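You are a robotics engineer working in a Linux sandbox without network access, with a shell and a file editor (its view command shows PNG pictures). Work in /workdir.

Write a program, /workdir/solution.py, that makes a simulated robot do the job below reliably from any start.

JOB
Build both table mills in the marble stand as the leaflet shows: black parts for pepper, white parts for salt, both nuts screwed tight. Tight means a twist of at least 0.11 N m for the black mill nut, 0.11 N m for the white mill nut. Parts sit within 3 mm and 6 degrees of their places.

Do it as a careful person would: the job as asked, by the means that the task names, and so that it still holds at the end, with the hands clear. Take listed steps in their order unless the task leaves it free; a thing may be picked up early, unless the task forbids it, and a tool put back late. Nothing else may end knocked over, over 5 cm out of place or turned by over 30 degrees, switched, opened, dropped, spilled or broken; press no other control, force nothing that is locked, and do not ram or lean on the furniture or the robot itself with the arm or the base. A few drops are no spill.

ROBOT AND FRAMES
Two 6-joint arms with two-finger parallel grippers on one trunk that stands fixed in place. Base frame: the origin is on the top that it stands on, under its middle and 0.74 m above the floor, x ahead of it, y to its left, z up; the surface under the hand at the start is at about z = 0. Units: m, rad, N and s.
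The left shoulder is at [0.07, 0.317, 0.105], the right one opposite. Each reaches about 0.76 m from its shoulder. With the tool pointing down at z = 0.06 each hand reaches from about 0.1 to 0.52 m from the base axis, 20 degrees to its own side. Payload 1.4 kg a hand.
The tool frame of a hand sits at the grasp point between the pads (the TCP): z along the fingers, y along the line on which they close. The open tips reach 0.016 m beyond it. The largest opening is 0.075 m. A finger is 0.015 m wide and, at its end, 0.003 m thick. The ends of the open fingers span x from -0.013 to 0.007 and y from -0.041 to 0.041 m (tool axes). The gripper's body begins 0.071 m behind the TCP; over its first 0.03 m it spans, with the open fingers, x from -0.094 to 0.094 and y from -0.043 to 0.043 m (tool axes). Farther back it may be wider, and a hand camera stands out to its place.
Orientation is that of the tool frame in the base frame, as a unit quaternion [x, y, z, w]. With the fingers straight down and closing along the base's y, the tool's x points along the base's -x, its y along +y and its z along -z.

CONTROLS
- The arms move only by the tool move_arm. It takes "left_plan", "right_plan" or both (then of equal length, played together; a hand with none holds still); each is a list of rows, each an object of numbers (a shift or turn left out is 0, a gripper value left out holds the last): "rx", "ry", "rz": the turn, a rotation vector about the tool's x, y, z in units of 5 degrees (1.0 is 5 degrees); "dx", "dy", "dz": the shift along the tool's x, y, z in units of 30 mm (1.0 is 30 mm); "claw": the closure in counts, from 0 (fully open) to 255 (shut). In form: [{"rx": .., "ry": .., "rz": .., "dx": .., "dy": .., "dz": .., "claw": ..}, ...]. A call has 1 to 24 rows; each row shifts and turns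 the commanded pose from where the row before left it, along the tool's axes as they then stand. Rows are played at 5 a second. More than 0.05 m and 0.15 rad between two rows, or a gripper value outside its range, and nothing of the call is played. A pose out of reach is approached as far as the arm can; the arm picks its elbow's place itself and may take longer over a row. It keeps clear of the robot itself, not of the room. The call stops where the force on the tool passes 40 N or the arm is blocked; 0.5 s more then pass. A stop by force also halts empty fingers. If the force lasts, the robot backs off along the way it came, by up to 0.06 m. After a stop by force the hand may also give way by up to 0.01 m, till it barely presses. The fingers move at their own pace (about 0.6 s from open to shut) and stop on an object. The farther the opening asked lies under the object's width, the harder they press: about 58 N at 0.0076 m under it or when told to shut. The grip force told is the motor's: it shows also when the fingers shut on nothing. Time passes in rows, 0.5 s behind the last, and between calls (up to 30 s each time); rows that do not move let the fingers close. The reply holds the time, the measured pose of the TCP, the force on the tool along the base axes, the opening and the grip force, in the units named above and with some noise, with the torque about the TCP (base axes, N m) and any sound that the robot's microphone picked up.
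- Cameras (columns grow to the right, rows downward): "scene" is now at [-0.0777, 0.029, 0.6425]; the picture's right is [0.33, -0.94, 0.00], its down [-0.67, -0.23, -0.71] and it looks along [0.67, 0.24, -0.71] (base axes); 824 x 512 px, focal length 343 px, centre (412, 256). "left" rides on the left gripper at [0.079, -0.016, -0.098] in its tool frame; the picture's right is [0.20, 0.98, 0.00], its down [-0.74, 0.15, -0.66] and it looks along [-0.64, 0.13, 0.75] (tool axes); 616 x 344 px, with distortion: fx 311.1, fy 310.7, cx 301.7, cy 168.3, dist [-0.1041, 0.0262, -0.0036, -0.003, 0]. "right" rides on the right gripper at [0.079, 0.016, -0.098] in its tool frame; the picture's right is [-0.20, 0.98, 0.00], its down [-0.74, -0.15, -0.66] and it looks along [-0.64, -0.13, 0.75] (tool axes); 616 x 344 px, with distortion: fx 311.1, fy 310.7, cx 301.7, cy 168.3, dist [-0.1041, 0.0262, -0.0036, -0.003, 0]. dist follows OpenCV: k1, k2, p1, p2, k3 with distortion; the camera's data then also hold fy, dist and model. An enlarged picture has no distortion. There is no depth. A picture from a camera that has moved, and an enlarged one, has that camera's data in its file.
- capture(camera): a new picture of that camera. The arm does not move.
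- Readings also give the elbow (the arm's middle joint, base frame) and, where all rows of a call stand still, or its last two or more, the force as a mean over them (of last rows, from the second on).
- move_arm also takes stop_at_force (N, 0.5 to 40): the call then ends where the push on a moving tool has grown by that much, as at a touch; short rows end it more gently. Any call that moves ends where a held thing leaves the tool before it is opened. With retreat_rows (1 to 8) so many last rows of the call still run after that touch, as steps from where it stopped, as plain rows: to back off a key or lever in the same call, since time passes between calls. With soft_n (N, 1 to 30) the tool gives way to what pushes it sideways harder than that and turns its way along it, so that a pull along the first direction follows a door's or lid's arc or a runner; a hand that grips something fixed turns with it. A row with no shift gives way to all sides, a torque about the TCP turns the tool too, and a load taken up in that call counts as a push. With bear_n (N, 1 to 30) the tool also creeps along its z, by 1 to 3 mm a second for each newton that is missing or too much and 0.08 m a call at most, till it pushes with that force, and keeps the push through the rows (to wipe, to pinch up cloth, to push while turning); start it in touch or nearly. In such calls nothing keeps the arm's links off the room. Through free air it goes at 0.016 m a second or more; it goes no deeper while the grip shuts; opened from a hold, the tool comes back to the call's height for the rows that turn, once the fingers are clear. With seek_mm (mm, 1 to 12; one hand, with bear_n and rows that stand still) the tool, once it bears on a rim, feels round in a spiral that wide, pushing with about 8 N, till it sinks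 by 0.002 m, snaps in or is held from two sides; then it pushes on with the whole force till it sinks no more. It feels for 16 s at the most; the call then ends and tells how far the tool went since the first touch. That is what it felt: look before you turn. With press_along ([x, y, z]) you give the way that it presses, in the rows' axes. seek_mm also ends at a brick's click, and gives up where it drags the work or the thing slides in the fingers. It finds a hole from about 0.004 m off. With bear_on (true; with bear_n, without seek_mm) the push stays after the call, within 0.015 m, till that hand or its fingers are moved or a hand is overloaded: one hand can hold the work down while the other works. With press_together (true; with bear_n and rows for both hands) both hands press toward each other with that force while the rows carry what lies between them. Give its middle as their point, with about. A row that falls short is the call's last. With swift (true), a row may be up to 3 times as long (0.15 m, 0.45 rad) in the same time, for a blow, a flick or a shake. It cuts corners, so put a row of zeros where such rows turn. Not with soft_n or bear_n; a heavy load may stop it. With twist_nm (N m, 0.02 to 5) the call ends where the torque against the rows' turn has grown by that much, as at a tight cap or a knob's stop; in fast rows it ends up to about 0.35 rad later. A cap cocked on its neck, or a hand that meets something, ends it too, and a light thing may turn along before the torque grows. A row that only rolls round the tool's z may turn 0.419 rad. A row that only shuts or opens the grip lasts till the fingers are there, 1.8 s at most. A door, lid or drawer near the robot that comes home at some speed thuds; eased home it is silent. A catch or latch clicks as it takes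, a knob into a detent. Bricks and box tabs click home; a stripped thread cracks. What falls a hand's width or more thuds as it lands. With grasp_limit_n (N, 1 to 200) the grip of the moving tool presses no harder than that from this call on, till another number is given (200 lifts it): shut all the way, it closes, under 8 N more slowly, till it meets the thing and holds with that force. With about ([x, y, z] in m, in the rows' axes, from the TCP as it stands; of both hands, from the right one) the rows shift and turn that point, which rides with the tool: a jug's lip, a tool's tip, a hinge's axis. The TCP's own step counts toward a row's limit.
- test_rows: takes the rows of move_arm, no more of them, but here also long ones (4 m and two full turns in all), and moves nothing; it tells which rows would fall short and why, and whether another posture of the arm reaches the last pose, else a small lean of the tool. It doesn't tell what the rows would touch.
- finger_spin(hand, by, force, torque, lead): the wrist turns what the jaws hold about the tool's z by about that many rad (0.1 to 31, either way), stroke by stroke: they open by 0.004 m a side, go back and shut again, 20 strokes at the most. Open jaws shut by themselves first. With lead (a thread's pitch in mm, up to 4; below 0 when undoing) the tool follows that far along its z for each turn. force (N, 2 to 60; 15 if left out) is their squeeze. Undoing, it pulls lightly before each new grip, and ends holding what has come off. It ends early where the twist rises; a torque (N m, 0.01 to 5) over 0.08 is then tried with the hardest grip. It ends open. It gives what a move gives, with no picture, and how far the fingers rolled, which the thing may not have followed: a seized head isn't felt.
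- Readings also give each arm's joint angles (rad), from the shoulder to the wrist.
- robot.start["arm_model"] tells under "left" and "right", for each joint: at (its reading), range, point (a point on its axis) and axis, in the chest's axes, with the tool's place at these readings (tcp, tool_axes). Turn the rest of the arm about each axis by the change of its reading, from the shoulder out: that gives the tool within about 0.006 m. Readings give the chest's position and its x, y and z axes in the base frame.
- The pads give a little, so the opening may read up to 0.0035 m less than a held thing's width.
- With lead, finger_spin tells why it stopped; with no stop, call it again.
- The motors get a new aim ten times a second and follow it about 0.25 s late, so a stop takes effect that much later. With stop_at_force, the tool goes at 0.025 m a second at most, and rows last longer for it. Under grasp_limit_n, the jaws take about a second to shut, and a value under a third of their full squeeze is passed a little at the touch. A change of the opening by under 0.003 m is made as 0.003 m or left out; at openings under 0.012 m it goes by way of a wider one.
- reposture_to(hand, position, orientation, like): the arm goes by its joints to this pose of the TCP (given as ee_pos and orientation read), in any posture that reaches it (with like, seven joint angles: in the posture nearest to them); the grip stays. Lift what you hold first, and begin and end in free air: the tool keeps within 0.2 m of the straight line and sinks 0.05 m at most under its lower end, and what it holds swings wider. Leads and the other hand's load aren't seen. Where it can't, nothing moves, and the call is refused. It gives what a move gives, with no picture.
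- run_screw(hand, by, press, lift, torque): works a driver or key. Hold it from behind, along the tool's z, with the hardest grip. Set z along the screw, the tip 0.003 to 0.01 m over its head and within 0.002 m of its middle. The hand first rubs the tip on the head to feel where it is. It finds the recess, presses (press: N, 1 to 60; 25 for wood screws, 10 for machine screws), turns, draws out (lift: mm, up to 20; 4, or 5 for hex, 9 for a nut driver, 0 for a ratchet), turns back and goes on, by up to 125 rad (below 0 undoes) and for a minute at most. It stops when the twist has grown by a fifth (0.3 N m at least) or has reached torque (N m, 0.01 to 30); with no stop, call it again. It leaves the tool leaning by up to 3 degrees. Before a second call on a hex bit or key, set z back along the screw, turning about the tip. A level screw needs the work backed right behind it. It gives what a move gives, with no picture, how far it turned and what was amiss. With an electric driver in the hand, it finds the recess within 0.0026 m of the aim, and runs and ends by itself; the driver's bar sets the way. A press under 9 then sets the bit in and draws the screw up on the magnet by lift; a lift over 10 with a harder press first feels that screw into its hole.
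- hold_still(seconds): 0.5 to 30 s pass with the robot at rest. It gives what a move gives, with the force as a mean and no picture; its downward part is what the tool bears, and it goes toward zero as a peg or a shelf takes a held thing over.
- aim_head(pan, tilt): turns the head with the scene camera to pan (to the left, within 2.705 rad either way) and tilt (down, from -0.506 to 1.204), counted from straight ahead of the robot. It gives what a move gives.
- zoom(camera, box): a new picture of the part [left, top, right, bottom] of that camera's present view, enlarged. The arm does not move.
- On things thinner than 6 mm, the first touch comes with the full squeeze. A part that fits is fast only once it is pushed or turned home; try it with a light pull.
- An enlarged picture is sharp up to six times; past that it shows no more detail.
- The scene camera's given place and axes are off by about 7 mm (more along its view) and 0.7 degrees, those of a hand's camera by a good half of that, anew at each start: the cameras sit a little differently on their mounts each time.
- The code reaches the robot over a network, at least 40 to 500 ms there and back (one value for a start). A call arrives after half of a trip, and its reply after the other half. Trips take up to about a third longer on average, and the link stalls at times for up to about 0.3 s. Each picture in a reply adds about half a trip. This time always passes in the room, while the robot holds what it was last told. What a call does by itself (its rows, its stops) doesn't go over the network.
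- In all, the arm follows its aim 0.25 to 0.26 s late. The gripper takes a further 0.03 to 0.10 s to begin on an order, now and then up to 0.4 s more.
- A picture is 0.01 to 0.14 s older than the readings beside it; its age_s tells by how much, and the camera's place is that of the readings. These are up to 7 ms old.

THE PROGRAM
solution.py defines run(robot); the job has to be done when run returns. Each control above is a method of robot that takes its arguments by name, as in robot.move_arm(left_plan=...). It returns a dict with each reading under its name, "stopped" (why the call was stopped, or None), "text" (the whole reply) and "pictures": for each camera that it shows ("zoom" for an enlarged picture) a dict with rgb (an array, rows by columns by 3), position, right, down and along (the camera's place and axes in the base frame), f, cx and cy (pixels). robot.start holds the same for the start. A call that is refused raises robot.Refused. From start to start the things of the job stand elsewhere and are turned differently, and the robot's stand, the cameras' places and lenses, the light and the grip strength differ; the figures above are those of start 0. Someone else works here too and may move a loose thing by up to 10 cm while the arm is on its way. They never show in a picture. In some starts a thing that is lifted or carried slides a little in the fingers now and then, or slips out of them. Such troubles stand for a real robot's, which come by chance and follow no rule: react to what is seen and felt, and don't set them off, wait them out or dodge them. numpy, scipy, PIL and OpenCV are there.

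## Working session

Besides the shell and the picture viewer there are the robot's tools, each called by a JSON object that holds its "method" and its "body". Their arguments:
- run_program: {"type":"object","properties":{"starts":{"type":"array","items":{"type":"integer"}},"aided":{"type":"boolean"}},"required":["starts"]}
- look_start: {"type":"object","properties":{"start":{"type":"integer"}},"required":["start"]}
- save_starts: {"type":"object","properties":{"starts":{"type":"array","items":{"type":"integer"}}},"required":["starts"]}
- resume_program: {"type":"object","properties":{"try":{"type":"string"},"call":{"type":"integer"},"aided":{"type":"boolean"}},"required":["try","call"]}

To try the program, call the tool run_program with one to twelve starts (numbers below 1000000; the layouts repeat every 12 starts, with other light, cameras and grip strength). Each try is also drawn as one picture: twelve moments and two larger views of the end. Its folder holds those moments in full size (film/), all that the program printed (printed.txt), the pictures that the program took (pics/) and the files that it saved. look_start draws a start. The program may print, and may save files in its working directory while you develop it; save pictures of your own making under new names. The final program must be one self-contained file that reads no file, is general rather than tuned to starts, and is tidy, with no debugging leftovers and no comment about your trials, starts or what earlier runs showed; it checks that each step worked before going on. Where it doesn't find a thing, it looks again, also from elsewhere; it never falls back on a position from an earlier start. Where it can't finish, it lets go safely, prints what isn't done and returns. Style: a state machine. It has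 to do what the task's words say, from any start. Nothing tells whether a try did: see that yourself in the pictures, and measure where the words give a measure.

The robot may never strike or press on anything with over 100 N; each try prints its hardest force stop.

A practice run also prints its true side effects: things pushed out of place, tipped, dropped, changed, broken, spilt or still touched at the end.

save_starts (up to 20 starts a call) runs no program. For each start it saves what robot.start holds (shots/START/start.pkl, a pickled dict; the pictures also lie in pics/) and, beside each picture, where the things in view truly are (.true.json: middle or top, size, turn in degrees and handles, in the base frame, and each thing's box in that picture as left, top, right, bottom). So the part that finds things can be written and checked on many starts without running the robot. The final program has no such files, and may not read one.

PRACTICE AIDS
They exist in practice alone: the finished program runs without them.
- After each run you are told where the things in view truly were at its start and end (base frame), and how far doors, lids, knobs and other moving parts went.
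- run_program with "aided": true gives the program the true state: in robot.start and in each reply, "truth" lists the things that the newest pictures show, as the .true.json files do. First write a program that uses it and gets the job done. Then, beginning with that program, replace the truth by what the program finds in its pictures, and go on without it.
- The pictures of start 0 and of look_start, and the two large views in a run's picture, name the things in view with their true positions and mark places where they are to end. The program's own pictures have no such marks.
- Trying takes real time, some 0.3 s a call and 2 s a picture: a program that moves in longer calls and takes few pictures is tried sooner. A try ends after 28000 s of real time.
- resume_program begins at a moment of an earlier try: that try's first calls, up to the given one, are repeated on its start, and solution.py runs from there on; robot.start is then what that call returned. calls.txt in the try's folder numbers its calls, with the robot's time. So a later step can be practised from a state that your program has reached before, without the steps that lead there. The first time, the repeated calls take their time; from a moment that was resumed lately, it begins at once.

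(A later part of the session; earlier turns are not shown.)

```bash
cd /workdir/dev; cat p5_survey.py
```

```text
# ---------------------------------------------------------------------------------- the survey

class TopView(View):
    """A camera's whole view, laid flat on the table in cells of 1 mm, and what in it is not wood."""

    FAR, LEFT, ROWS, COLUMNS = 0.85, 0.85, 950, 1560

    def __init__(self, camera, tiles):
        size = camera.whole.size
        views = (camera.enlarge((vec(i, j) + 0.5) * size / tiles, tiles) for i in range(tiles) for j in range(tiles))
        first = next(views)
        eye = first.eye
        super().__init__(dict(rgb=np.zeros((self.ROWS, self.COLUMNS, 3), np.float32), position=eye, f=eye[2] / MM,
                              right=(0, -1, 0), down=(-1, 0, 0), along=-UP,
                              cx=(self.LEFT - eye[1]) / MM, cy=(self.FAR - eye[0]) / MM))
        self.x, self.y = self.FAR - (np.arange(self.ROWS) + 0.5) * MM, self.LEFT - (np.arange(self.COLUMNS) + 0.5) * MM
        self.seen = np.zeros((self.ROWS, self.COLUMNS), bool)
        for view in itertools.chain([first], views):
            self.lay_in(view)
        self.tell_from_wood()

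    def lay_in(self, view):
        lens = np.array([[view.f, 0, view.centre[0]], [0, view.f, view.centre[1]], [0, 0, 1]])
        to_pixels = lens @ view.axes @ np.c_[(0, -MM, 0), (-MM, 0, 0), vec(self.x[0], self.y[0], 0) - view.eye]
        flat, inside = (cv2.warpPerspective(image, to_pixels, (self.COLUMNS, self.ROWS), borderMode=border,
                                            flags=cv2.INTER_LINEAR | cv2.WARP_INVERSE_MAP)
                        for image, border in ((view.rgb, cv2.BORDER_REPLICATE),
                                              (np.ones(view.rgb.shape[:2], np.float32), cv2.BORDER_CONSTANT)))
        along = view.axes[2]
        inside = (inside > 0) & (self.x[:, None] * along[0] > view.eye @ along - self.y * along[1])
        self.rgb[inside] = flat[inside]
        self.seen |= inside

    def tell_from_wood(self):
        smooth = cv2.GaussianBlur(self.rgb, (0, 0), 0.9) + 1.0
        few = smooth[::4, ::4][self.seen[::4, ::4] & (self.x[::4, None] < 0.6) & (np.abs(self.y[::4]) < 0.6)]
        warmth = few[:, 0] / few[:, 2]
        warm = few[(warmth > np.percentile(warmth, 55)) & (norm(few) > np.median(norm(few)))]
        self.wood = unit(np.median(unit(warm), axis=0)).astype(np.float32)
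        light = smooth @ self.wood
        tint = norm(smooth - light[..., None] * self.wood) / np.maximum(light, 0.3 * np.median(norm(warm)))
        woody = ((tint < 0.04) & self.seen & (light > 0.3 * np.median(norm(warm))))[::4, ::4].astype(np.float32) + 1e-4
        around = cv2.GaussianBlur(light[::4, ::4] * woody, (0, 0), 6) / cv2.GaussianBlur(woody, (0, 0), 6)
        self.light = light / cv2.resize(around, light.shape[::-1])
        self.green = smooth[..., 1] / smooth[..., 0] / (self.wood[1] / self.wood[0])
        self.red = self.seen & (self.green < 0.6) & (self.light > 0.3)
        self.foreign = self.seen * np.maximum(np.clip((tint - 0.035) / 0.07, 0, 1),
                                              np.clip((0.58 - self.light) / 0.2, 0, 1))

    def speckle(self):
        """How speckled each cell is, as peppercorns and salt are: 0 for wood, about 1 to 3 for those."""
        gx, gy = self.slopes(1.0)
        self.forget()
        xx, yy, xy = (cv2.GaussianBlur(np.einsum("ijk,ijk->ij", a, b), (0, 0), 3)
                      for a, b in ((gx, gx), (gy, gy), (gx, gy)))
        least = np.maximum((xx + yy) / 2 - np.hypot((xx - yy) / 2, xy), 1e-6)
        return np.log(np.maximum(least / np.median(least[self.seen & (self.foreign < 0.1)]), 1)) / 2

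    def tones(self):
        return np.log(cv2.GaussianBlur(self.rgb, (0, 0), 1.2) + 8)

    def shade(self, points):
        return self.sample(self.rgb, self.project(points)).mean() + 1.0

    def shadow(self, solids, grow=0):
        """The cells that these solids cover."""
        mask = np.zeros(self.seen.shape, np.uint8)
        for shape, pose in solids:
            for corners in pose.point(shape.hulls) - self.eye + 0.005 * UP:
                low, high = corners[corners[:, 2] < 0][:, None], corners[corners[:, 2] >= 0]
                cut = low + (high - low) * low[..., 2:] / (low[..., 2:] - high[:, 2:])
                outline = self.project(np.vstack([low[:, 0], cut.reshape(-1, 3)]) + self.eye - 0.005 * UP)
                if len(outline):
                    cv2.fillConvexPoly(mask, cv2.convexHull(np.round(outline).astype(np.int32)), 1)
        return cv2.dilate(mask, disc(grow)) > 0

    def blobs(self, image, sigma):
        """How much each cell is the middle of a bright round spot of about this size."""
        shrink = max(1, int(sigma / 3))
        small = cv2.GaussianBlur(image.astype(np.float32), (0, 0), sigma)[::shrink, ::shrink]
        xx, yy, xy = (cv2.Sobel(small, cv2.CV_32F, *order) / 4 for order in ((2, 0), (0, 2), (1, 1)))
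        roundness = -(xx + yy) / 2 - np.hypot((xx - yy) / 2, xy)
        spread = np.float32([[1 / shrink, 0, 0], [0, 1 / shrink, 0]])
        roundness = cv2.warpAffine(roundness, spread, image.shape[::-1], flags=cv2.INTER_LINEAR | cv2.WARP_INVERSE_MAP)
        return roundness * (sigma / shrink) ** 2

    def patches(self, mask, least):
        """The outlines, as points on the table, of the mask's patches of at least this many cells."""
        outlines = cv2.findContours(mask.astype(np.uint8), cv2.RETR_EXTERNAL, cv2.CHAIN_APPROX_NONE)[0]
        return [self.on_plane(outline[:, 0].astype(float)) for outline in outlines if cv2.contourArea(outline) >= least]


WALL_GAP = 0.015        # at the least, between the table's left edge and the wall


def opened(mask, kernel):
    return cv2.morphologyEx(mask.astype(np.uint8), cv2.MORPH_OPEN, kernel) > 0


def prism(outline, height, lines=()):
    return Block([(x / MM, y / MM, z) for x, y, *_ in outline for z in (0, height / MM)], lines), ORIGIN


def find_room(top):
    """The wall on the left and the gap between it and the table, the wall ahead and the leaflets before that."""
    x = np.arange(0.15, 0.6, 0.004)
    ys, slopes = np.arange(0.38, 0.84, MM), np.linspace(-0.04, 0.04, 9)
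    lines = np.stack(np.broadcast_arrays(x, ys[:, None, None] + slopes[:, None] * (x - 0.35), 0.0), axis=-1)
    light = np.log(cv2.GaussianBlur(top.rgb.sum(axis=2), (0, 0), 1.5) + 10)
    inner, outer = (top.project(lines + (0, side * 0.004, 0)) for side in (-1, 1))
    seen = top.sample(np.float32(top.seen), outer)
    step = np.median((top.sample(light, inner) - top.sample(light, outer)) * seen, axis=-1)
    foot = lines[np.unravel_index(np.argmax(step), step.shape)]
    left, feet = (foot[:, 1].min(), [(foot[[0, -1]] / MM, 0.5)]) if step.max() > 0.1 else (top.LEFT, [])
    between = (top.y < left - 0.05) & (top.y > -0.4)
    walled = opened((top.foreign[:, between] > 0.4).mean(axis=1) > 0.85, np.ones((21, 1), np.uint8)).ravel()
    ahead = top.x[walled & (top.x > 0.4)].min(initial=top.FAR)
    room = [prism([(x, y) for x in (-0.4, 1.2) for y in (left + WALL_GAP, 1.4)], 1.0, feet),
            prism([(x, y) for x in (-0.4, 1.2) for y in (left, left + WALL_GAP)], -MM),
            prism([(x, y) for x in (ahead - 0.02, 1.4) for y in (-1.4, 1.4)], 1.0)]
    paper = (top.foreign > 0.4) & (top.x[:, None] < ahead) & (top.x[:, None] > 0.3) & (top.y < left)
    paper = opened(cv2.morphologyEx(paper.astype(np.uint8), cv2.MORPH_CLOSE, disc(6)), np.ones((140, 75), np.uint8))
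    for outline in top.patches(paper, 0):
        if outline[:, 0].max() > ahead - 0.01:
            room.append(leaflet_on(outline))
    return room


def leaflet_on(outline):
    """A leaning leaflet whose foot is the longest straight stretch on the near side of this outline."""
    near = outline[outline[:, 0] < outline[:, 0].max() - 0.1]
    feet = [(np.round((near[:, 0] - slope * near[:, 1]) / 0.004), slope) for slope in np.linspace(-0.15, 0.15, 31)]
    rank, slope = max(feet, key=lambda foot: np.unique(foot[0], return_counts=True)[1].max())
    values, counts = np.unique(rank, return_counts=True)
    foot = values[np.argmax(counts)] * 0.004
    ys = near[np.abs(near[:, 0] - slope * near[:, 1] - foot) < 0.012, 1]
    ends = (ys.min() - (0.3 if ys.min() < -0.5 else 0.0), ys.max())
    corners = [(foot + slope * y + back, y, z) for y in ends
               for back, z in ((0, 0), (0.15, 0.265), (0.2, 0.265), (0.2, 0))]
    return Block(np.array(corners) / MM, [(np.array(corners[::4]) / MM, 0.5)]), ORIGIN


def find_stand(top, world, arms):
    """Finds the marble stand, and which of its wells has the white label."""
    in_view = top.seen & ~top.shadow(world.FEET + world.TURRETS + world.room + arms)
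    marble = opened((top.green > 1.2) & (top.light > 0.35) & in_view, disc(4))
    guesses = [world.stand] if world.stand else []
    for outline in top.patches(cv2.morphologyEx(marble.astype(np.uint8), cv2.MORPH_CLOSE, disc(8)), 5000):
        middle, sides, angle = cv2.minAreaRect(np.float32(outline[:, :2]))
        middle = at_height(top.on_plane(top.project(at_height(middle, 0)), 0.8 * STAND.height), 0)
        guesses += [Pose(middle, rot(UP * np.radians(angle + 90 * (sides[0] < sides[1]) + turn))) for turn in (0, 180)]
    letters, bare = (np.stack(grid(np.linspace(-0.024, 0.024, 48), ys, [0.0]), axis=1)
                     for ys in (np.linspace(-0.005, 0.005, 10), np.linspace(0.010, 0.013, 3)))
    built = [mill for mill in world.mills if mill.parts]
    found = []
    for guess in guesses:
        mills = [(mill.shape, Pose(guess.point(world.stand.local(mill.well)))) for mill in built]
        fit = Fit(top, STAND, guess, vec(0.008, 0.008, 0.0003), vec(0.002, 0.002, 0.06), mills + arms).run()
        ink = [np.log(top.shade(fit.pose.point(label + letters)) / top.shade(fit.pose.point(label + bare)))
               for label in LABELS]
        if min(ink) < -0.05 and max(ink) > 0.1 and not built:
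            found.append((fit.score, fit.pose, [WELLS[i] for i in np.argsort(ink)]))
        elif world.stand and guess.R[:, 0] @ world.stand.R[:, 0] > 0:
            found.append((fit.score, fit.pose, [world.stand.local(mill.well) for mill in world.mills]))
    top.forget()
    score, pose, wells = max(found, key=lambda entry: entry[0], default=(0.0, None, None))
    if score < 0.5:
        raise Trouble("the marble stand and its labels are not in sight")
    world.stand = Pose(at_height(pose.p, 0), rot(UP * bearing(pose.R[:, 0])))
    for mill, well in zip(world.mills, wells):
        mill.well = world.stand.point(well)


def find_board(top, camera, hidden):
    """The pose of the wooden parts board, known by its row of pegs; None if there is none."""
    spots = np.clip(top.blobs(np.clip(1 - top.light, 0, 0.5), 2.5), 0, 0.08) * ~hidden
    spots = cv2.dilate(spots, disc(2))[::2, ::2]
    rows = []
    for angle in np.arange(0, np.pi, 0.035):
        shifts = [top.project(level(angle) * peg[0] + UP * 0.014) - top.project(UP * 0.014) for peg in PEGS]
        total = sum(np.roll(spots, np.round(-shift[::-1] / 2).astype(int), axis=(0, 1)) for shift in shifts)
        rows.append((total.max(), angle, np.unravel_index(total.argmax(), total.shape)))
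    for _, angle, (row, column) in sorted(rows, reverse=True)[:3]:
        guess = Pose(at_height(top.on_plane(vec(column, row) * 2, 0.014), 0), rot(UP * angle))
        view = camera.look(guess.point(BOARD.corners), 0.02)
        fit = Fit(view, BOARD, guess, vec(0.004, 0.004, 0.001), vec(0.003, 0.003, 0.04)).run()
        if fit.score > 0.5:
            return fit.pose
    return None


def colour_of(fit, likely=()):
    """A black face in glare is nearly as pale as a white one in shade; then the one `likely` colour holds."""
    paleness = fit.paleness()
    return likely[0] if len(likely) == 1 and 0.85 < paleness < 1.4 else COLOURS[int(paleness > 1.1)]


def stances(kind, lying):
    """The axes that a part may have on the table, each with the height of its middle; for fallen jars see Filling."""
    shape = SHAPES[kind]
    if lying:
        angles = [] if kind == "jar" else np.arange(0, np.pi * (2 - shape.reversible), np.pi / 6)
        return [(level(angle), shape.radius) for angle in angles]
    return [(axis, shape.height / 2) for axis in ([UP] if shape.reversible or kind == "jar" else [UP, -UP])]


class Spot:
    """A round patch in a top view that may be a part."""

    KINDS = {19: ("jar", "crown"), 9: ("ring", "cone", "nut"), 4: ("spring",)}      # by the patch's size in cells

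    def __init__(self, top, cell, size, floor, promise):
        self.top, self.cell, self.size, self.floor, self.promise = top, cell, size, floor, promise
        self.index, self.offers = (int(cell[1]), int(cell[0])), []

    @property
    def best(self):
        return max(self.offers, key=lambda thing: thing.score)

    def guesses(self, kind, lying):
        shape = SHAPES[kind]
        marks = {"jar": (0.092, 0.045), "crown": (0.05, 0.025)}.get(kind, (0.6 * shape.height,))
        for (axis, height), mark in itertools.product(stances(kind, lying), marks):
            point = self.top.on_plane(self.cell, self.floor + height + axis[2] * (mark - shape.height / 2))
            yield Pose.along(point - axis * mark, axis)

    def try_out(self, survey, kinds, lying):
        """Fits these kinds of part here."""
        camera, screens, slack = survey.camera, survey.screens, survey.slack
        reach = {4: 0.025, 9: 0.04, 19: 0.1}[self.size]
        guesses = [(kind, guess) for kind in self.KINDS[self.size] if kind in kinds
                   for guess in self.guesses(kind, lying)]
        view = guesses and camera.look(self.top.on_plane(self.cell, self.floor + 0.5 * reach), reach)
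        for kind, guess in guesses:
            spread = lopsided(guess.p - view.eye, 0.001 + 0.2 * slack, 0.002 + 0.0006 * self.size)
            fit = Fit(view, SHAPES[kind], guess, spread, vec(0.05, 0.05, 0.2) if lying else slack, screens)
            self.offers.append(survey.vetted(self.judge(kind, fit.run(1 if lying else 2), survey.colours(kind))))

    def judge(self, kind, fit, colours):
        """Weighs a fit by its edges and by whether the part's body differs from the wood."""
        back = [fit.pose.on_axis(t * fit.shape.height) + UP * fit.shape.radius / 2 for t in np.linspace(0.1, 0.9, 9)]
        mirrors = kind in STEEL and fit.pose.axis[2] < 0.7      # a steel face that is not turned up looks like the wood
        fill = self.top.sample(self.top.foreign, self.top.project(back if mirrors else fit.skin())).mean()
        fill /= 0.25 if kind in STEEL else 0.55
        thing = Thing(kind, colour_of(fit, colours), fit.pose, fit.score * min(1.0, fill) * min(1.0, fit.share / 0.6))
        self.set_down(thing)
        thing.score -= 0.0 if thing.upright else 0.05
        return thing

    def set_down(self, thing):
        """Moves a part along the line of sight till it rests squarely on the floor."""
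        thing.rest_at(self.top.on_plane(self.top.project(thing.middle), self.floor + thing.rest_height))


class Filling(Spot):
    """A speckled patch in a top view that may be the filling of a jar."""

    SHIFTS = np.stack(grid(*[np.arange(-36.0, 37.0, 3.0)] * 2), axis=1)

    def __init__(self, top, cell, floor, speckle):
        super().__init__(top, cell, 19, floor, 1.6)
        self.speckle = np.minimum(speckle / np.median(top.sample(speckle, cell + self.SHIFTS / 4)), 1)

    def laid(self, angle, pitch):
        """How well the filling of a jar with this axis covers the patch, at best, and that jar's pose."""
        top, axis = self.top, level(angle) * np.cos(pitch) + UP * np.sin(pitch)
        centre = top.on_plane(self.cell, self.floor + 0.028 + 0.04 * abs(pitch))
        side = unit(np.cross(axis, top.eye - centre))
        arc = [0.023 * (np.cross(side, axis) * np.cos(t) + side * np.sin(t)) for t in (-0.8, 0, 0.8)]
        lengths = np.linspace(-0.034, 0.034, 6)
        inside = [axis * z + point for z in lengths for point in arc]
        outside = [axis * z + side * way for z in lengths for way in (-0.034, 0.034)]
        outside += [point - axis * 0.055 for point in arc] * 2
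        inside, outside = (top.sample(self.speckle, top.project(centre + points) + self.SHIFTS[:, None])
                           for points in (inside, outside))
        match = inside.mean(axis=1) - 0.6 * outside.mean(axis=1)
        centre = top.on_plane(self.cell + self.SHIFTS[match.argmax()], centre[2])
        return match.max(), Pose.along(centre - axis * 0.045, axis)

    def propped(self, pose, slabs):
        """A fallen jar's pose, drawn along the line of sight till it is out of what it lies on."""
        shifts = unit(self.top.eye - pose.p) * np.arange(0, 0.05, 0.003)[:, None]
        bodies = pose.point(filling(JAR_BODY)[:, :3]) + shifts[:, None]
        out = (clearance(slabs, bodies, 0.0) > 0) & (bodies[..., 2].min(axis=1) > 0)
        return pose.shifted(shifts[np.argmax(out)])

    def try_out(self, survey, kinds, lying):
        """Fits a jar that stands, lies level or is propped up at either end."""
        view, slabs = survey.camera.look(self.top.on_plane(self.cell, self.floor + 0.045), 0.12), survey.world.slabs()
        guesses = [(0.6, Pose(self.top.on_plane(self.cell, self.floor + z) - UP * z), 0.013)
                   for z in (0.04, 0.065, 0.09)]
        for pitch in (0.0, 0.3, -0.3):
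            laid = sorted((self.laid(angle, pitch) for angle in np.arange(0, 2 * np.pi, np.pi / 36)),
                          key=lambda pair: -pair[0])
            guesses += [(match - 0.3 * abs(pitch), self.propped(guess, slabs), 0.005) for match, guess in laid[:16]]
        for match, guess, doubt in guesses:
            spread = lopsided(guess.p - view.eye, 0.003 + 0.2 * survey.slack, doubt)
            tilt = 0.08 if guess.axis[2] < 0.7 else survey.slack
            fit = Fit(view, SHAPES["jar"], guess, spread, tilt, survey.screens).run(1)
            score = (fit.score + 0.5 * (match - 0.6)) * min(1.0, fit.share / 0.5)
            thing = Thing("jar", colour_of(fit, survey.colours("jar")), fit.pose, score)
            if thing.upright:
                self.set_down(thing)
            else:
                thing.pose = self.propped(thing.pose, slabs)
            self.offers.append(survey.vetted(thing))


class Survey:
    """Finds the loose parts in a camera's top view. `slack` (rad) tells how truly that camera is placed."""

    SURE, LIKELY = 0.72, 0.57

    def __init__(self, camera, top, world, screens, slack, credible):
        self.camera, self.top, self.world, self.slack, self.credible = camera, top, world, slack, credible
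        self.screens = world.furniture() + screens
        self.hidden = top.shadow(self.screens) | ~top.seen
        self.other_job = ((ndimage.distance_transform_edt(~opened(top.red, disc(4))) < 10)
                          | (ndimage.distance_transform_edt(~opened(top.red, disc(25))) < 110)) & top.red.any()
        self.things, self.known = [], []

    def colours(self, kind):
        """The colours in which this kind of part has yet to be found."""
        return [colour for other, colour in less(self.world.wanted(), self.things + self.known) if other == kind]

    def admits(self, point):
        """Whether a part may be here: within reach, and not plainly inside a wall or a leaflet."""
        depth = -clearance(self.world.room, at_height(point, 0.03)[None], 0.0)
        return self.world.within_reach(point) and depth < 0.4 * self.slack

    def vetted(self, thing):
        thing.score *= self.admits(thing.middle) and self.credible(thing) and not thing.among(self.things + self.known)
        return thing

    def free(self):
        known = [(thing.shape, thing.pose) for thing in self.things] + self.world.pegs()
        return ~(self.hidden | self.top.shadow(known, 2))

    def covers(self, points):
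        """Whether a small part at each of these points would have shown in full."""
        unseen = cv2.dilate(np.uint8(~self.free()), disc(18))
        return self.top.sample(np.float32(unseen), self.top.project(points)) < 0.5

    def shows(self, thing):
        """Whether something unexplained lies about where this part was."""
        odd = cv2.dilate(cv2.GaussianBlur(np.float32(self.top.foreign * self.free()), (0, 0), 3), disc(15))
        return self.top.sample(odd, self.top.project(thing.middle[None]))[0] > 0.35

    def spots(self, size):
        """The round patches of this size that have wood around them and that nothing explains yet."""
        top, free = self.top, self.free()
        odd = top.foreign * free
        crowd = np.float32(top.foreign > 0.3) * (0.5 + 0.5 * np.float32(free))
        roundness = top.blobs(odd, size)
        peaks = roundness == cv2.dilate(roundness, np.ones((3 * size,) * 2))
        peaks &= roundness > (0.05 if size < 9 else 0.11)
        around, spots = np.array(circle(0, 0, 0, 1))[:, :2], []
        for row, column in zip(*np.nonzero(peaks & free & ~self.other_job)):
            cell = vec(column, row)
            filled = np.mean([top.sample(odd, cell + around * size * reach) for reach in (0.4, 0.8, 1.2)])
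            alone = 1 - np.mean(top.sample(crowd, cell + around * (2.3 * size + 6)))
            if filled > 0.5 and alone > (0.7 if size < 9 else 0.4) and self.admits(top.on_plane(cell, 3 * MM * size)):
                spots.append(Spot(top, cell, size, self.world.floor(top.on_plane(cell, 0.015)), alone + filled))
        return sorted(spots, key=lambda spot: -spot.promise)[:16]

    def fillings(self):
        """The broad speckled patches that nothing explains yet."""
        speckle = self.top.speckle()
        broad = cv2.GaussianBlur(cv2.erode(speckle * (self.free() & ~self.other_job), disc(9)), (0, 0), 8)
        rows, columns = np.nonzero((broad == cv2.dilate(broad, np.ones((81, 81)))) & (broad > 0.4))
        cells = np.c_[columns, rows][np.argsort(-broad[rows, columns])].astype(float)
        return [Filling(self.top, cell, self.world.floor(self.top.on_plane(cell, 0.04)), speckle)
                for cell in cells[self.world.within_reach(self.top.on_plane(cells))][:4]]

    def run(self, wanted, least=LIKELY):
        """Looks for the `wanted` parts: standing ones first, from large to small, then lying ones."""
        doubtful = []
        for size, kinds in Spot.KINDS.items():
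            for spot in self.spots(size):
                if any(kind in kinds for kind, _ in less(wanted, self.things)) and self.free()[spot.index]:
                    spot.try_out(self, kinds, False)
                    if spot.best.score > self.SURE:
                        self.things.append(spot.best)
                    else:
                        doubtful.append(spot)
        lacking = [kind for kind, _ in less(wanted, self.things)]
        doubtful += self.fillings() if "jar" in lacking else []
        doubtful = [spot for spot in doubtful if self.free()[spot.index]]
        for spot in doubtful:
            spot.try_out(self, lacking, True)
        offers = [(spot, thing) for spot in doubtful for thing in spot.offers
                  if thing.score > max(least, spot.best.score - 0.08)]
        for spot, thing in sorted(offers, key=lambda offer: -offer[1].score - 0.3 * offer[0].promise):
            needed = thing.label in less(wanted, self.things) and not thing.among(self.things)
            if needed and norm(thing.middle - self.world.stand.p) < 0.7 and self.free()[spot.index]:
                self.things.append(thing)
        return self.things

    def run_on_changes(self, wanted, earlier):
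        """Looks again at what differs from `earlier` tones; this shows parts on the stand and against other things."""
        again = copy.copy(self)
        again.top = copy.copy(self.top)
        change = np.clip((norm(self.top.tones() - earlier) - 0.25) / 0.35, 0, 1)
        again.top.foreign = self.top.foreign * change
        tall = [solid for solid in self.screens if solid[0].corners[:, 2].max() > 0.03 and solid not in self.world.room]
        again.hidden = self.top.shadow(tall) | (cv2.GaussianBlur(change, (0, 0), 4) < 0.15)
        again.run(wanted, 0.42)

    def clutter(self, known):
        """Blocks that enclose whatever else is on the table; what is broad may also be tall."""
        explained = self.top.shadow(self.screens + [(thing.shape, thing.pose) for thing in known], 12)
        rest = opened((self.top.foreign > 0.5) & self.free() & ~explained, disc(5))
        broad = opened(rest, disc(36))
        return [prism(outline[::3], height) for mask, height in ((rest, 0.035), (broad, 0.21))
                for outline in self.top.patches(mask, 150) if self.world.within_reach(outline).any()]
```

```bash
cd /workdir/dev; cat p7_scout.py p9_job.py
```

```text
# ---------------------------------------------------------------------------------- looking about

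def steep(points, eye):
    return unit(eye - points)[..., 2] > 0.67


class Scout:
    """Keeps the world up to date."""

    def __init__(self, crew):
        self.crew, self.world = crew, crew.world
        self.first_tones = self.last_glance = self.blind = self.lost_at = None
        self.mistaken = []      # Things that a close look did not bear out, or that no hand could get at

    def credible(self, thing):
        """Whether a sighting deserves a close look: a clear one gets two, a faint one none near a mistaken one."""
        offs = [norm(thing.middle - other.middle) for other in self.mistaken if other.kind == thing.kind]
        if thing.score > 0.62:
            return sum(off < 0.015 for off in offs) < 2
        return all(off > 0.005 + 2 * thing.shape.radius for off in offs)

    def survey(self):
        """Looks over the whole table with the head camera."""
        world, head = self.world, self.crew.head
        top = TopView(head, 3)
        arms = [arm.body(0.85) for arm in self.crew.arms]
        world.room = world.room or find_room(top)
        find_stand(top, world, arms)
        survey = Survey(head, top, world, arms, 0.01, self.credible)
        world.board = find_board(top, head, survey.hidden) or world.board
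        screens = survey.screens + [(thing.shape, thing.pose) for thing in world.loose if thing.kind == "jar"]
        wanted = less(world.wanted(), [arm.load for arm in self.crew.arms if arm.load])
        kept = [thing for thing in world.loose if thing.label in wanted and thing.hidden(screens, top.eye)]
        found = survey.run(less(wanted, kept))
        for thing in world.loose:
            if thing not in kept and thing.label in less(wanted, found + kept) and survey.shows(thing):
                kept.append(thing)
        survey.known = kept
        if self.first_tones is None:
            self.first_tones = top.tones()
        elif less(wanted, found + kept):
            survey.run_on_changes(less(wanted, kept), self.first_tones)
        same = {new: old for new in found for old in world.loose if old.tries and norm(new.middle - old.middle) < 0.012}
        world.loose = [same.get(thing, thing) for thing in found] + [thing for thing in kept if not thing.among(found)]
        world.clutter = survey.clutter(kept)
        cells = np.stack(grid(np.arange(0, 0.7, 0.015), np.arange(-0.5, 0.8, 0.015), [0.008]), axis=1)
        bare = clearance(world.furniture() + [world.MAST], cells[:, None], 0.0) > 0.004
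        cells = cells[bare & world.within_reach(cells)]
        odd = clearance(world.clutter, cells[:, None], 0.0) < 0
        odd &= top.sample(np.float32(survey.other_job), top.project(cells)) < 0.5
        self.blind = cells[odd | ~survey.covers(cells)]
        self.last_glance = self.glance()

    def glance(self):
        arms = [arm.body(1.2) for arm in self.crew.arms]
        return TopView(self.crew.head, 1), arms, list(self.world.loose)

    def unchanged(self):
        """Whether a glance shows the table as it was, but for what the arms did since."""
        (before, arms_before, things), (now, arms, _) = self.last_glance, self.glance()
        taken = [(thing.shape, thing.pose) for thing in things if thing not in self.world.loose]
        mills = [(drum(36, 165), Pose(mill.well)) for mill in self.world.mills]
        expected = now.shadow(arms_before + arms + taken + mills + self.world.room, 14)
        changed = opened(np.abs(now.foreign - before.foreign) > 0.5, disc(3)) & ~expected
        self.last_glance = now, arms, list(self.world.loose)
        return not changed.any()

    def outlook(self, arm, worth):
        """The posture from which a hand's camera looks steeply down on the most of the blind cells, and their worth."""
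        planner = self.crew.planner(arm, WIDEST)
        q = self.crew.chance.uniform((-1.9, -0.8, 0.7, 0.5, -1.1, -1.95), (1.9, 1.1, 2.2, 1.45, 1.1, 1.95), (6000, 6))
        p, R = arm.chain.links(q)[:2]
        eyes = p + R @ arm.camera.place
        fit = ((R @ arm.camera.sight)[:, 2] < -0.7) & (eyes[:, 2] > 0.2) & (eyes[:, 2] < 0.45)
        fit[fit] = (np.minimum(*planner.room(q[fit])) > 0.03) & (arm.chain.outreach(q[fit]) > 0.065)
        q, p, R, eyes = q[fit], p[fit], R[fit], eyes[fit]
        framed = arm.camera.frames((self.blind - p[:, None]) @ R) & steep(self.blind, eyes[:, None])
        views = []
        for i in np.argsort(-(framed @ worth))[:30]:
            hidden = any_hides(self.world.furniture(), self.blind[framed[i]], eyes[i])
            views.append((worth[framed[i]] @ ~hidden, q[i], arm))
        return max(views, key=lambda view: view[0])

    def search(self):
        """Looks with a hand's camera at what is unseen so far, first where a part was lost; tells whether it did."""
        crew, world = self.crew, self.world
        if not len(self.blind):
            return False
        worth = np.exp(-(norm(self.blind - world.stand.p) / 0.45) ** 2)
        worth += 10 * np.exp(-(norm((self.blind - self.lost_at)[:, :2]) / 0.12) ** 2) if self.lost_at is not None else 0
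        gain, posture, arm = max((self.outlook(arm, worth) for arm in crew.arms), key=lambda view: view[0])
        if gain < 0.8:
            return False
        arm.open(WIDEST)
        crew.travel(arm, posture)
        screens = crew.left.screens(arm.camera) + crew.right.screens(arm.camera)
        camera = arm.camera.with_bearings(world.landmarks(), screens)
        top, rough = TopView(camera, 2), camera.error is ORIGIN
        screens = [(shape, camera.error.inverse() * pose) for shape, pose in screens]
        survey = Survey(camera, top, world, screens, 0.06 if rough else 0.025, self.credible)
        survey.known = world.loose
        for thing in survey.run(less(world.wanted(), world.loose)):
            thing.rough = rough
            world.loose.append(thing)
            world.clutter = [(shape, pose) for shape, pose in world.clutter if shape.gap(pose, thing.middle) > 0.005]
        looked_at = arm.camera.frames(arm.pose.local(self.blind)) & (crew.chance.random(len(self.blind)) < 0.5)
        self.blind = self.blind[~(steep(self.blind, top.eye) & (survey.covers(self.blind) | looked_at))]
        return True


# ---------------------------------------------------------------------------------- the job

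class Job:
    """The state machine: each state is a method that does its work and returns the next state."""

    MOST_TROUBLES = 24      # on one step

    def __init__(self, robot):
        self.crew = Crew(robot)
        self.world = self.crew.world
        self.scout, self.picker, self.fitter = Scout(self.crew), Picker(self.crew), Fitter(self.crew)
        self.mill = self.grasp = self.gauge = None      # what is being worked on, and how
        self.troubles = 0

    def run(self):
        state = self.wake
        while state and self.troubles <= self.MOST_TROUBLES:
            self.picker.whim = 0.3 * max(self.troubles - 2, 0)
            try:
                state = state()
            except (Trouble, *UNRECKONABLE) as trouble:
                if not isinstance(trouble, Trouble): print(__import__("traceback").format_exc())  #DBG
                print(f"{state.__name__}: {trouble}")
                self.troubles += 1
                state = self.recover
        if state:
            self.give_up()

    def wake(self):
        self.crew.wake()
        return self.survey

    def survey(self):
        for arm in self.crew.arms:
            if not arm.load:
                self.crew.park(arm)
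        self.scout.survey()
        return self.deliver if any(arm.load for arm in self.crew.arms) else self.choose

    def choose(self):
        """Takes the leaflet's steps in their order, each for both mills."""
        for arm in self.crew.arms:
            self.crew.park(arm)
        if not self.scout.unchanged():
            return self.survey
        mills = sorted(self.world.mills, key=lambda mill: -mill.well[1])
        for self.mill in mills:
            if not self.mill.checked:
                return self.check
            if not self.mill.needs() and not self.mill.tight:
                return self.screw
        if not self.world.wanted():
            return self.inspect
        most = max(len(mill.needs()) for mill in mills)
        for self.mill in (mill for mill in mills if len(mill.needs()) == most):
            things = [thing for thing in self.world.loose if thing.label == self.mill.needs()[0]]
            if things:
                self.grasp, self.scout.lost_at = self.picker.choose(things, self.mill), things[0].middle
                if self.grasp is None:
                    self.world.loose = [thing for thing in self.world.loose if thing not in things]
                    self.scout.mistaken += things
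                    raise Trouble(f"neither hand can get at the {things[0]}")
                return self.pick
        return self.search

    def search(self):
        kind, colour = self.mill.needs()[0]
        while not any(thing.label == (kind, colour) for thing in self.world.loose):
            if not self.scout.search():
                self.scout.mistaken.clear()
                self.mill.add(kind)     # unchecked: it may have fallen into place
                self.troubles += 2
                raise Trouble(f"a {colour} {kind} is nowhere to be seen")
        return self.choose

    def pick(self):
        thing = self.grasp.thing
        self.scout.lost_at = thing.middle
        try:
            if self.grasp.stroke is not None:
                self.troubles += 1
                self.picker.shove(self.grasp)
                return self.survey
            if self.picker.pick(self.grasp):
                return self.deliver
        except Gone:
            self.world.loose.remove(thing)
            self.scout.mistaken.append(thing)
            raise
        self.troubles += 1
        return self.choose

    def deliver(self):
        """Fits the part in; or, if this hand cannot do so as it holds it, stands it up for the left hand."""
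        arm = next(arm for arm in self.crew.arms if arm.load)
        thing = arm.load
        fitting = arm is self.crew.left and thing.tries < 2
        berth = self.fitter.berth(self.mill, thing.kind, arm.grip) if fitting else None
        if berth is None:
            self.troubles += 1
            self.picker.put_down(arm)
            return self.survey
        thing.tries += 1
        self.gauge = self.fitter.approach(self.mill, thing.kind, berth)
        return self.fit_in

    def fit_in(self):
        self.fitter.fit_in(self.gauge)
        return self.check

    def check(self):
        """Looks whether the mill's newest part sits right; after a mishap, two cameras have to see it."""
        mill, kind, witnesses = self.mill, self.mill.parts[-1], 1 if self.gauge else 2
        self.gauge = self.gauge or self.fitter.approach(mill, kind, self.fitter.hover(mill, kind, HOLDS[kind]))
        try:
            if not self.fitter.seated(self.gauge, witnesses):
                return self.regrip
        except Gone:
            mill.remove()
            raise
        print(f"the {kind} of the {mill} is in place")
        mill.checked, self.gauge, self.troubles = True, None, 0
        self.crew.park(self.crew.right)
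        return self.screw if kind == "nut" else self.choose

    def regrip(self):
        """Takes hold of a part that sits wrongly on its mill, to fit it in again."""
        gauge, arm = self.gauge, self.crew.left
        print(f"the {gauge.kind} of the {self.mill} does not sit right")
        self.troubles += 2
        pose = gauge.frame * gauge.place
        grip = tips_at(pose.on_axis(HOLDS[gauge.kind]), arm.pose.R).inverse() * pose
        self.picker.close_in(arm, Thing(gauge.kind, self.mill.colour, pose), pose, grip, [(gauge.base, gauge.frame)])
        self.mill.remove()
        beside = norm(gauge.spot) > 0.004
        self.fitter.lift(gauge, max(0.007, (HOVERS[gauge.kind] - gauge.place.p[2]) * beside))
        return self.fit_in

    def screw(self):
        self.fitter.screw(self.mill)
        print(f"the nut of the {self.mill} is tight")
        self.troubles = 0
        return self.choose

    def inspect(self):
        """A last look from above, with both hands clear."""
        crooked = []
        for mill in self.world.mills:
            view = self.crew.head.look(mill.well + mill.shape.corners, 0.02)
            fit = Fit(view, mill.shape, Pose(mill.well), 0.005, 0.05, screens=[(STAND, self.world.stand)]).run()
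            if fit.score < 0.4 or angle_between(fit.pose.axis, UP) > 0.1:
                crooked.append(f"not done: the {mill} does not seem to stand straight in its well")
        print("\n".join(crooked) or "both mills are built")

    def free_hand(self, arm):
        """Draws a hand out of where it was working; a part that it lost over a mill may have fallen into place."""
        tips = arm.pose.point(TIPS)
        mills = [mill for mill in self.world.mills if mill.well is not None]
        over = next((mill for mill in mills if norm((tips - mill.well)[:2]) < 0.03), None)
        if arm.load and not (arm.holding() and arm.load.label in self.mill.needs()):
            if over is self.mill and arm.load.label in over.needs():
                over.add(arm.load.kind)
            arm.let_go()
        if arm.load and over:
            rise = over.well[2] + HOVERS[arm.load.kind] - (arm.pose * arm.grip).p[2]
            arm.slide(arm.pose.shifted(UP * max(rise, 0.0)), step=0.006)
        elif not arm.load and (over or tips[2] < 0.1):
            arm.slide(arm.pose.shifted(-arm.pose.axis * 0.05), step=0.008)

    def recover(self):
        self.gauge = None
        for arm in self.crew.arms:
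            self.free_hand(arm)
        return self.survey if self.crew.head else self.wake

    def give_up(self):
        """Stands what the hands hold on the table, parks the arms and tells what is not done."""
        for arm in self.crew.arms:
            for step in (self.free_hand, self.picker.put_down, self.crew.park):
                try:
                    if arm.load or step != self.picker.put_down:
                        step(arm)
                except (Trouble, *UNRECKONABLE) as trouble:
                    print(trouble)
        for mill in self.world.mills:
            if not mill.checked:
                print(f"not done: the {mill.parts[-1]} of the {mill} was not seen in its place")
            if mill.needs():
                print(f"not done: the {mill} lacks its {', '.join(kind for kind, _ in mill.needs())}")
            elif not mill.tight:
                print(f"not done: the nut of the {mill} is not tight")


def run(robot):
    Job(robot).run()
```

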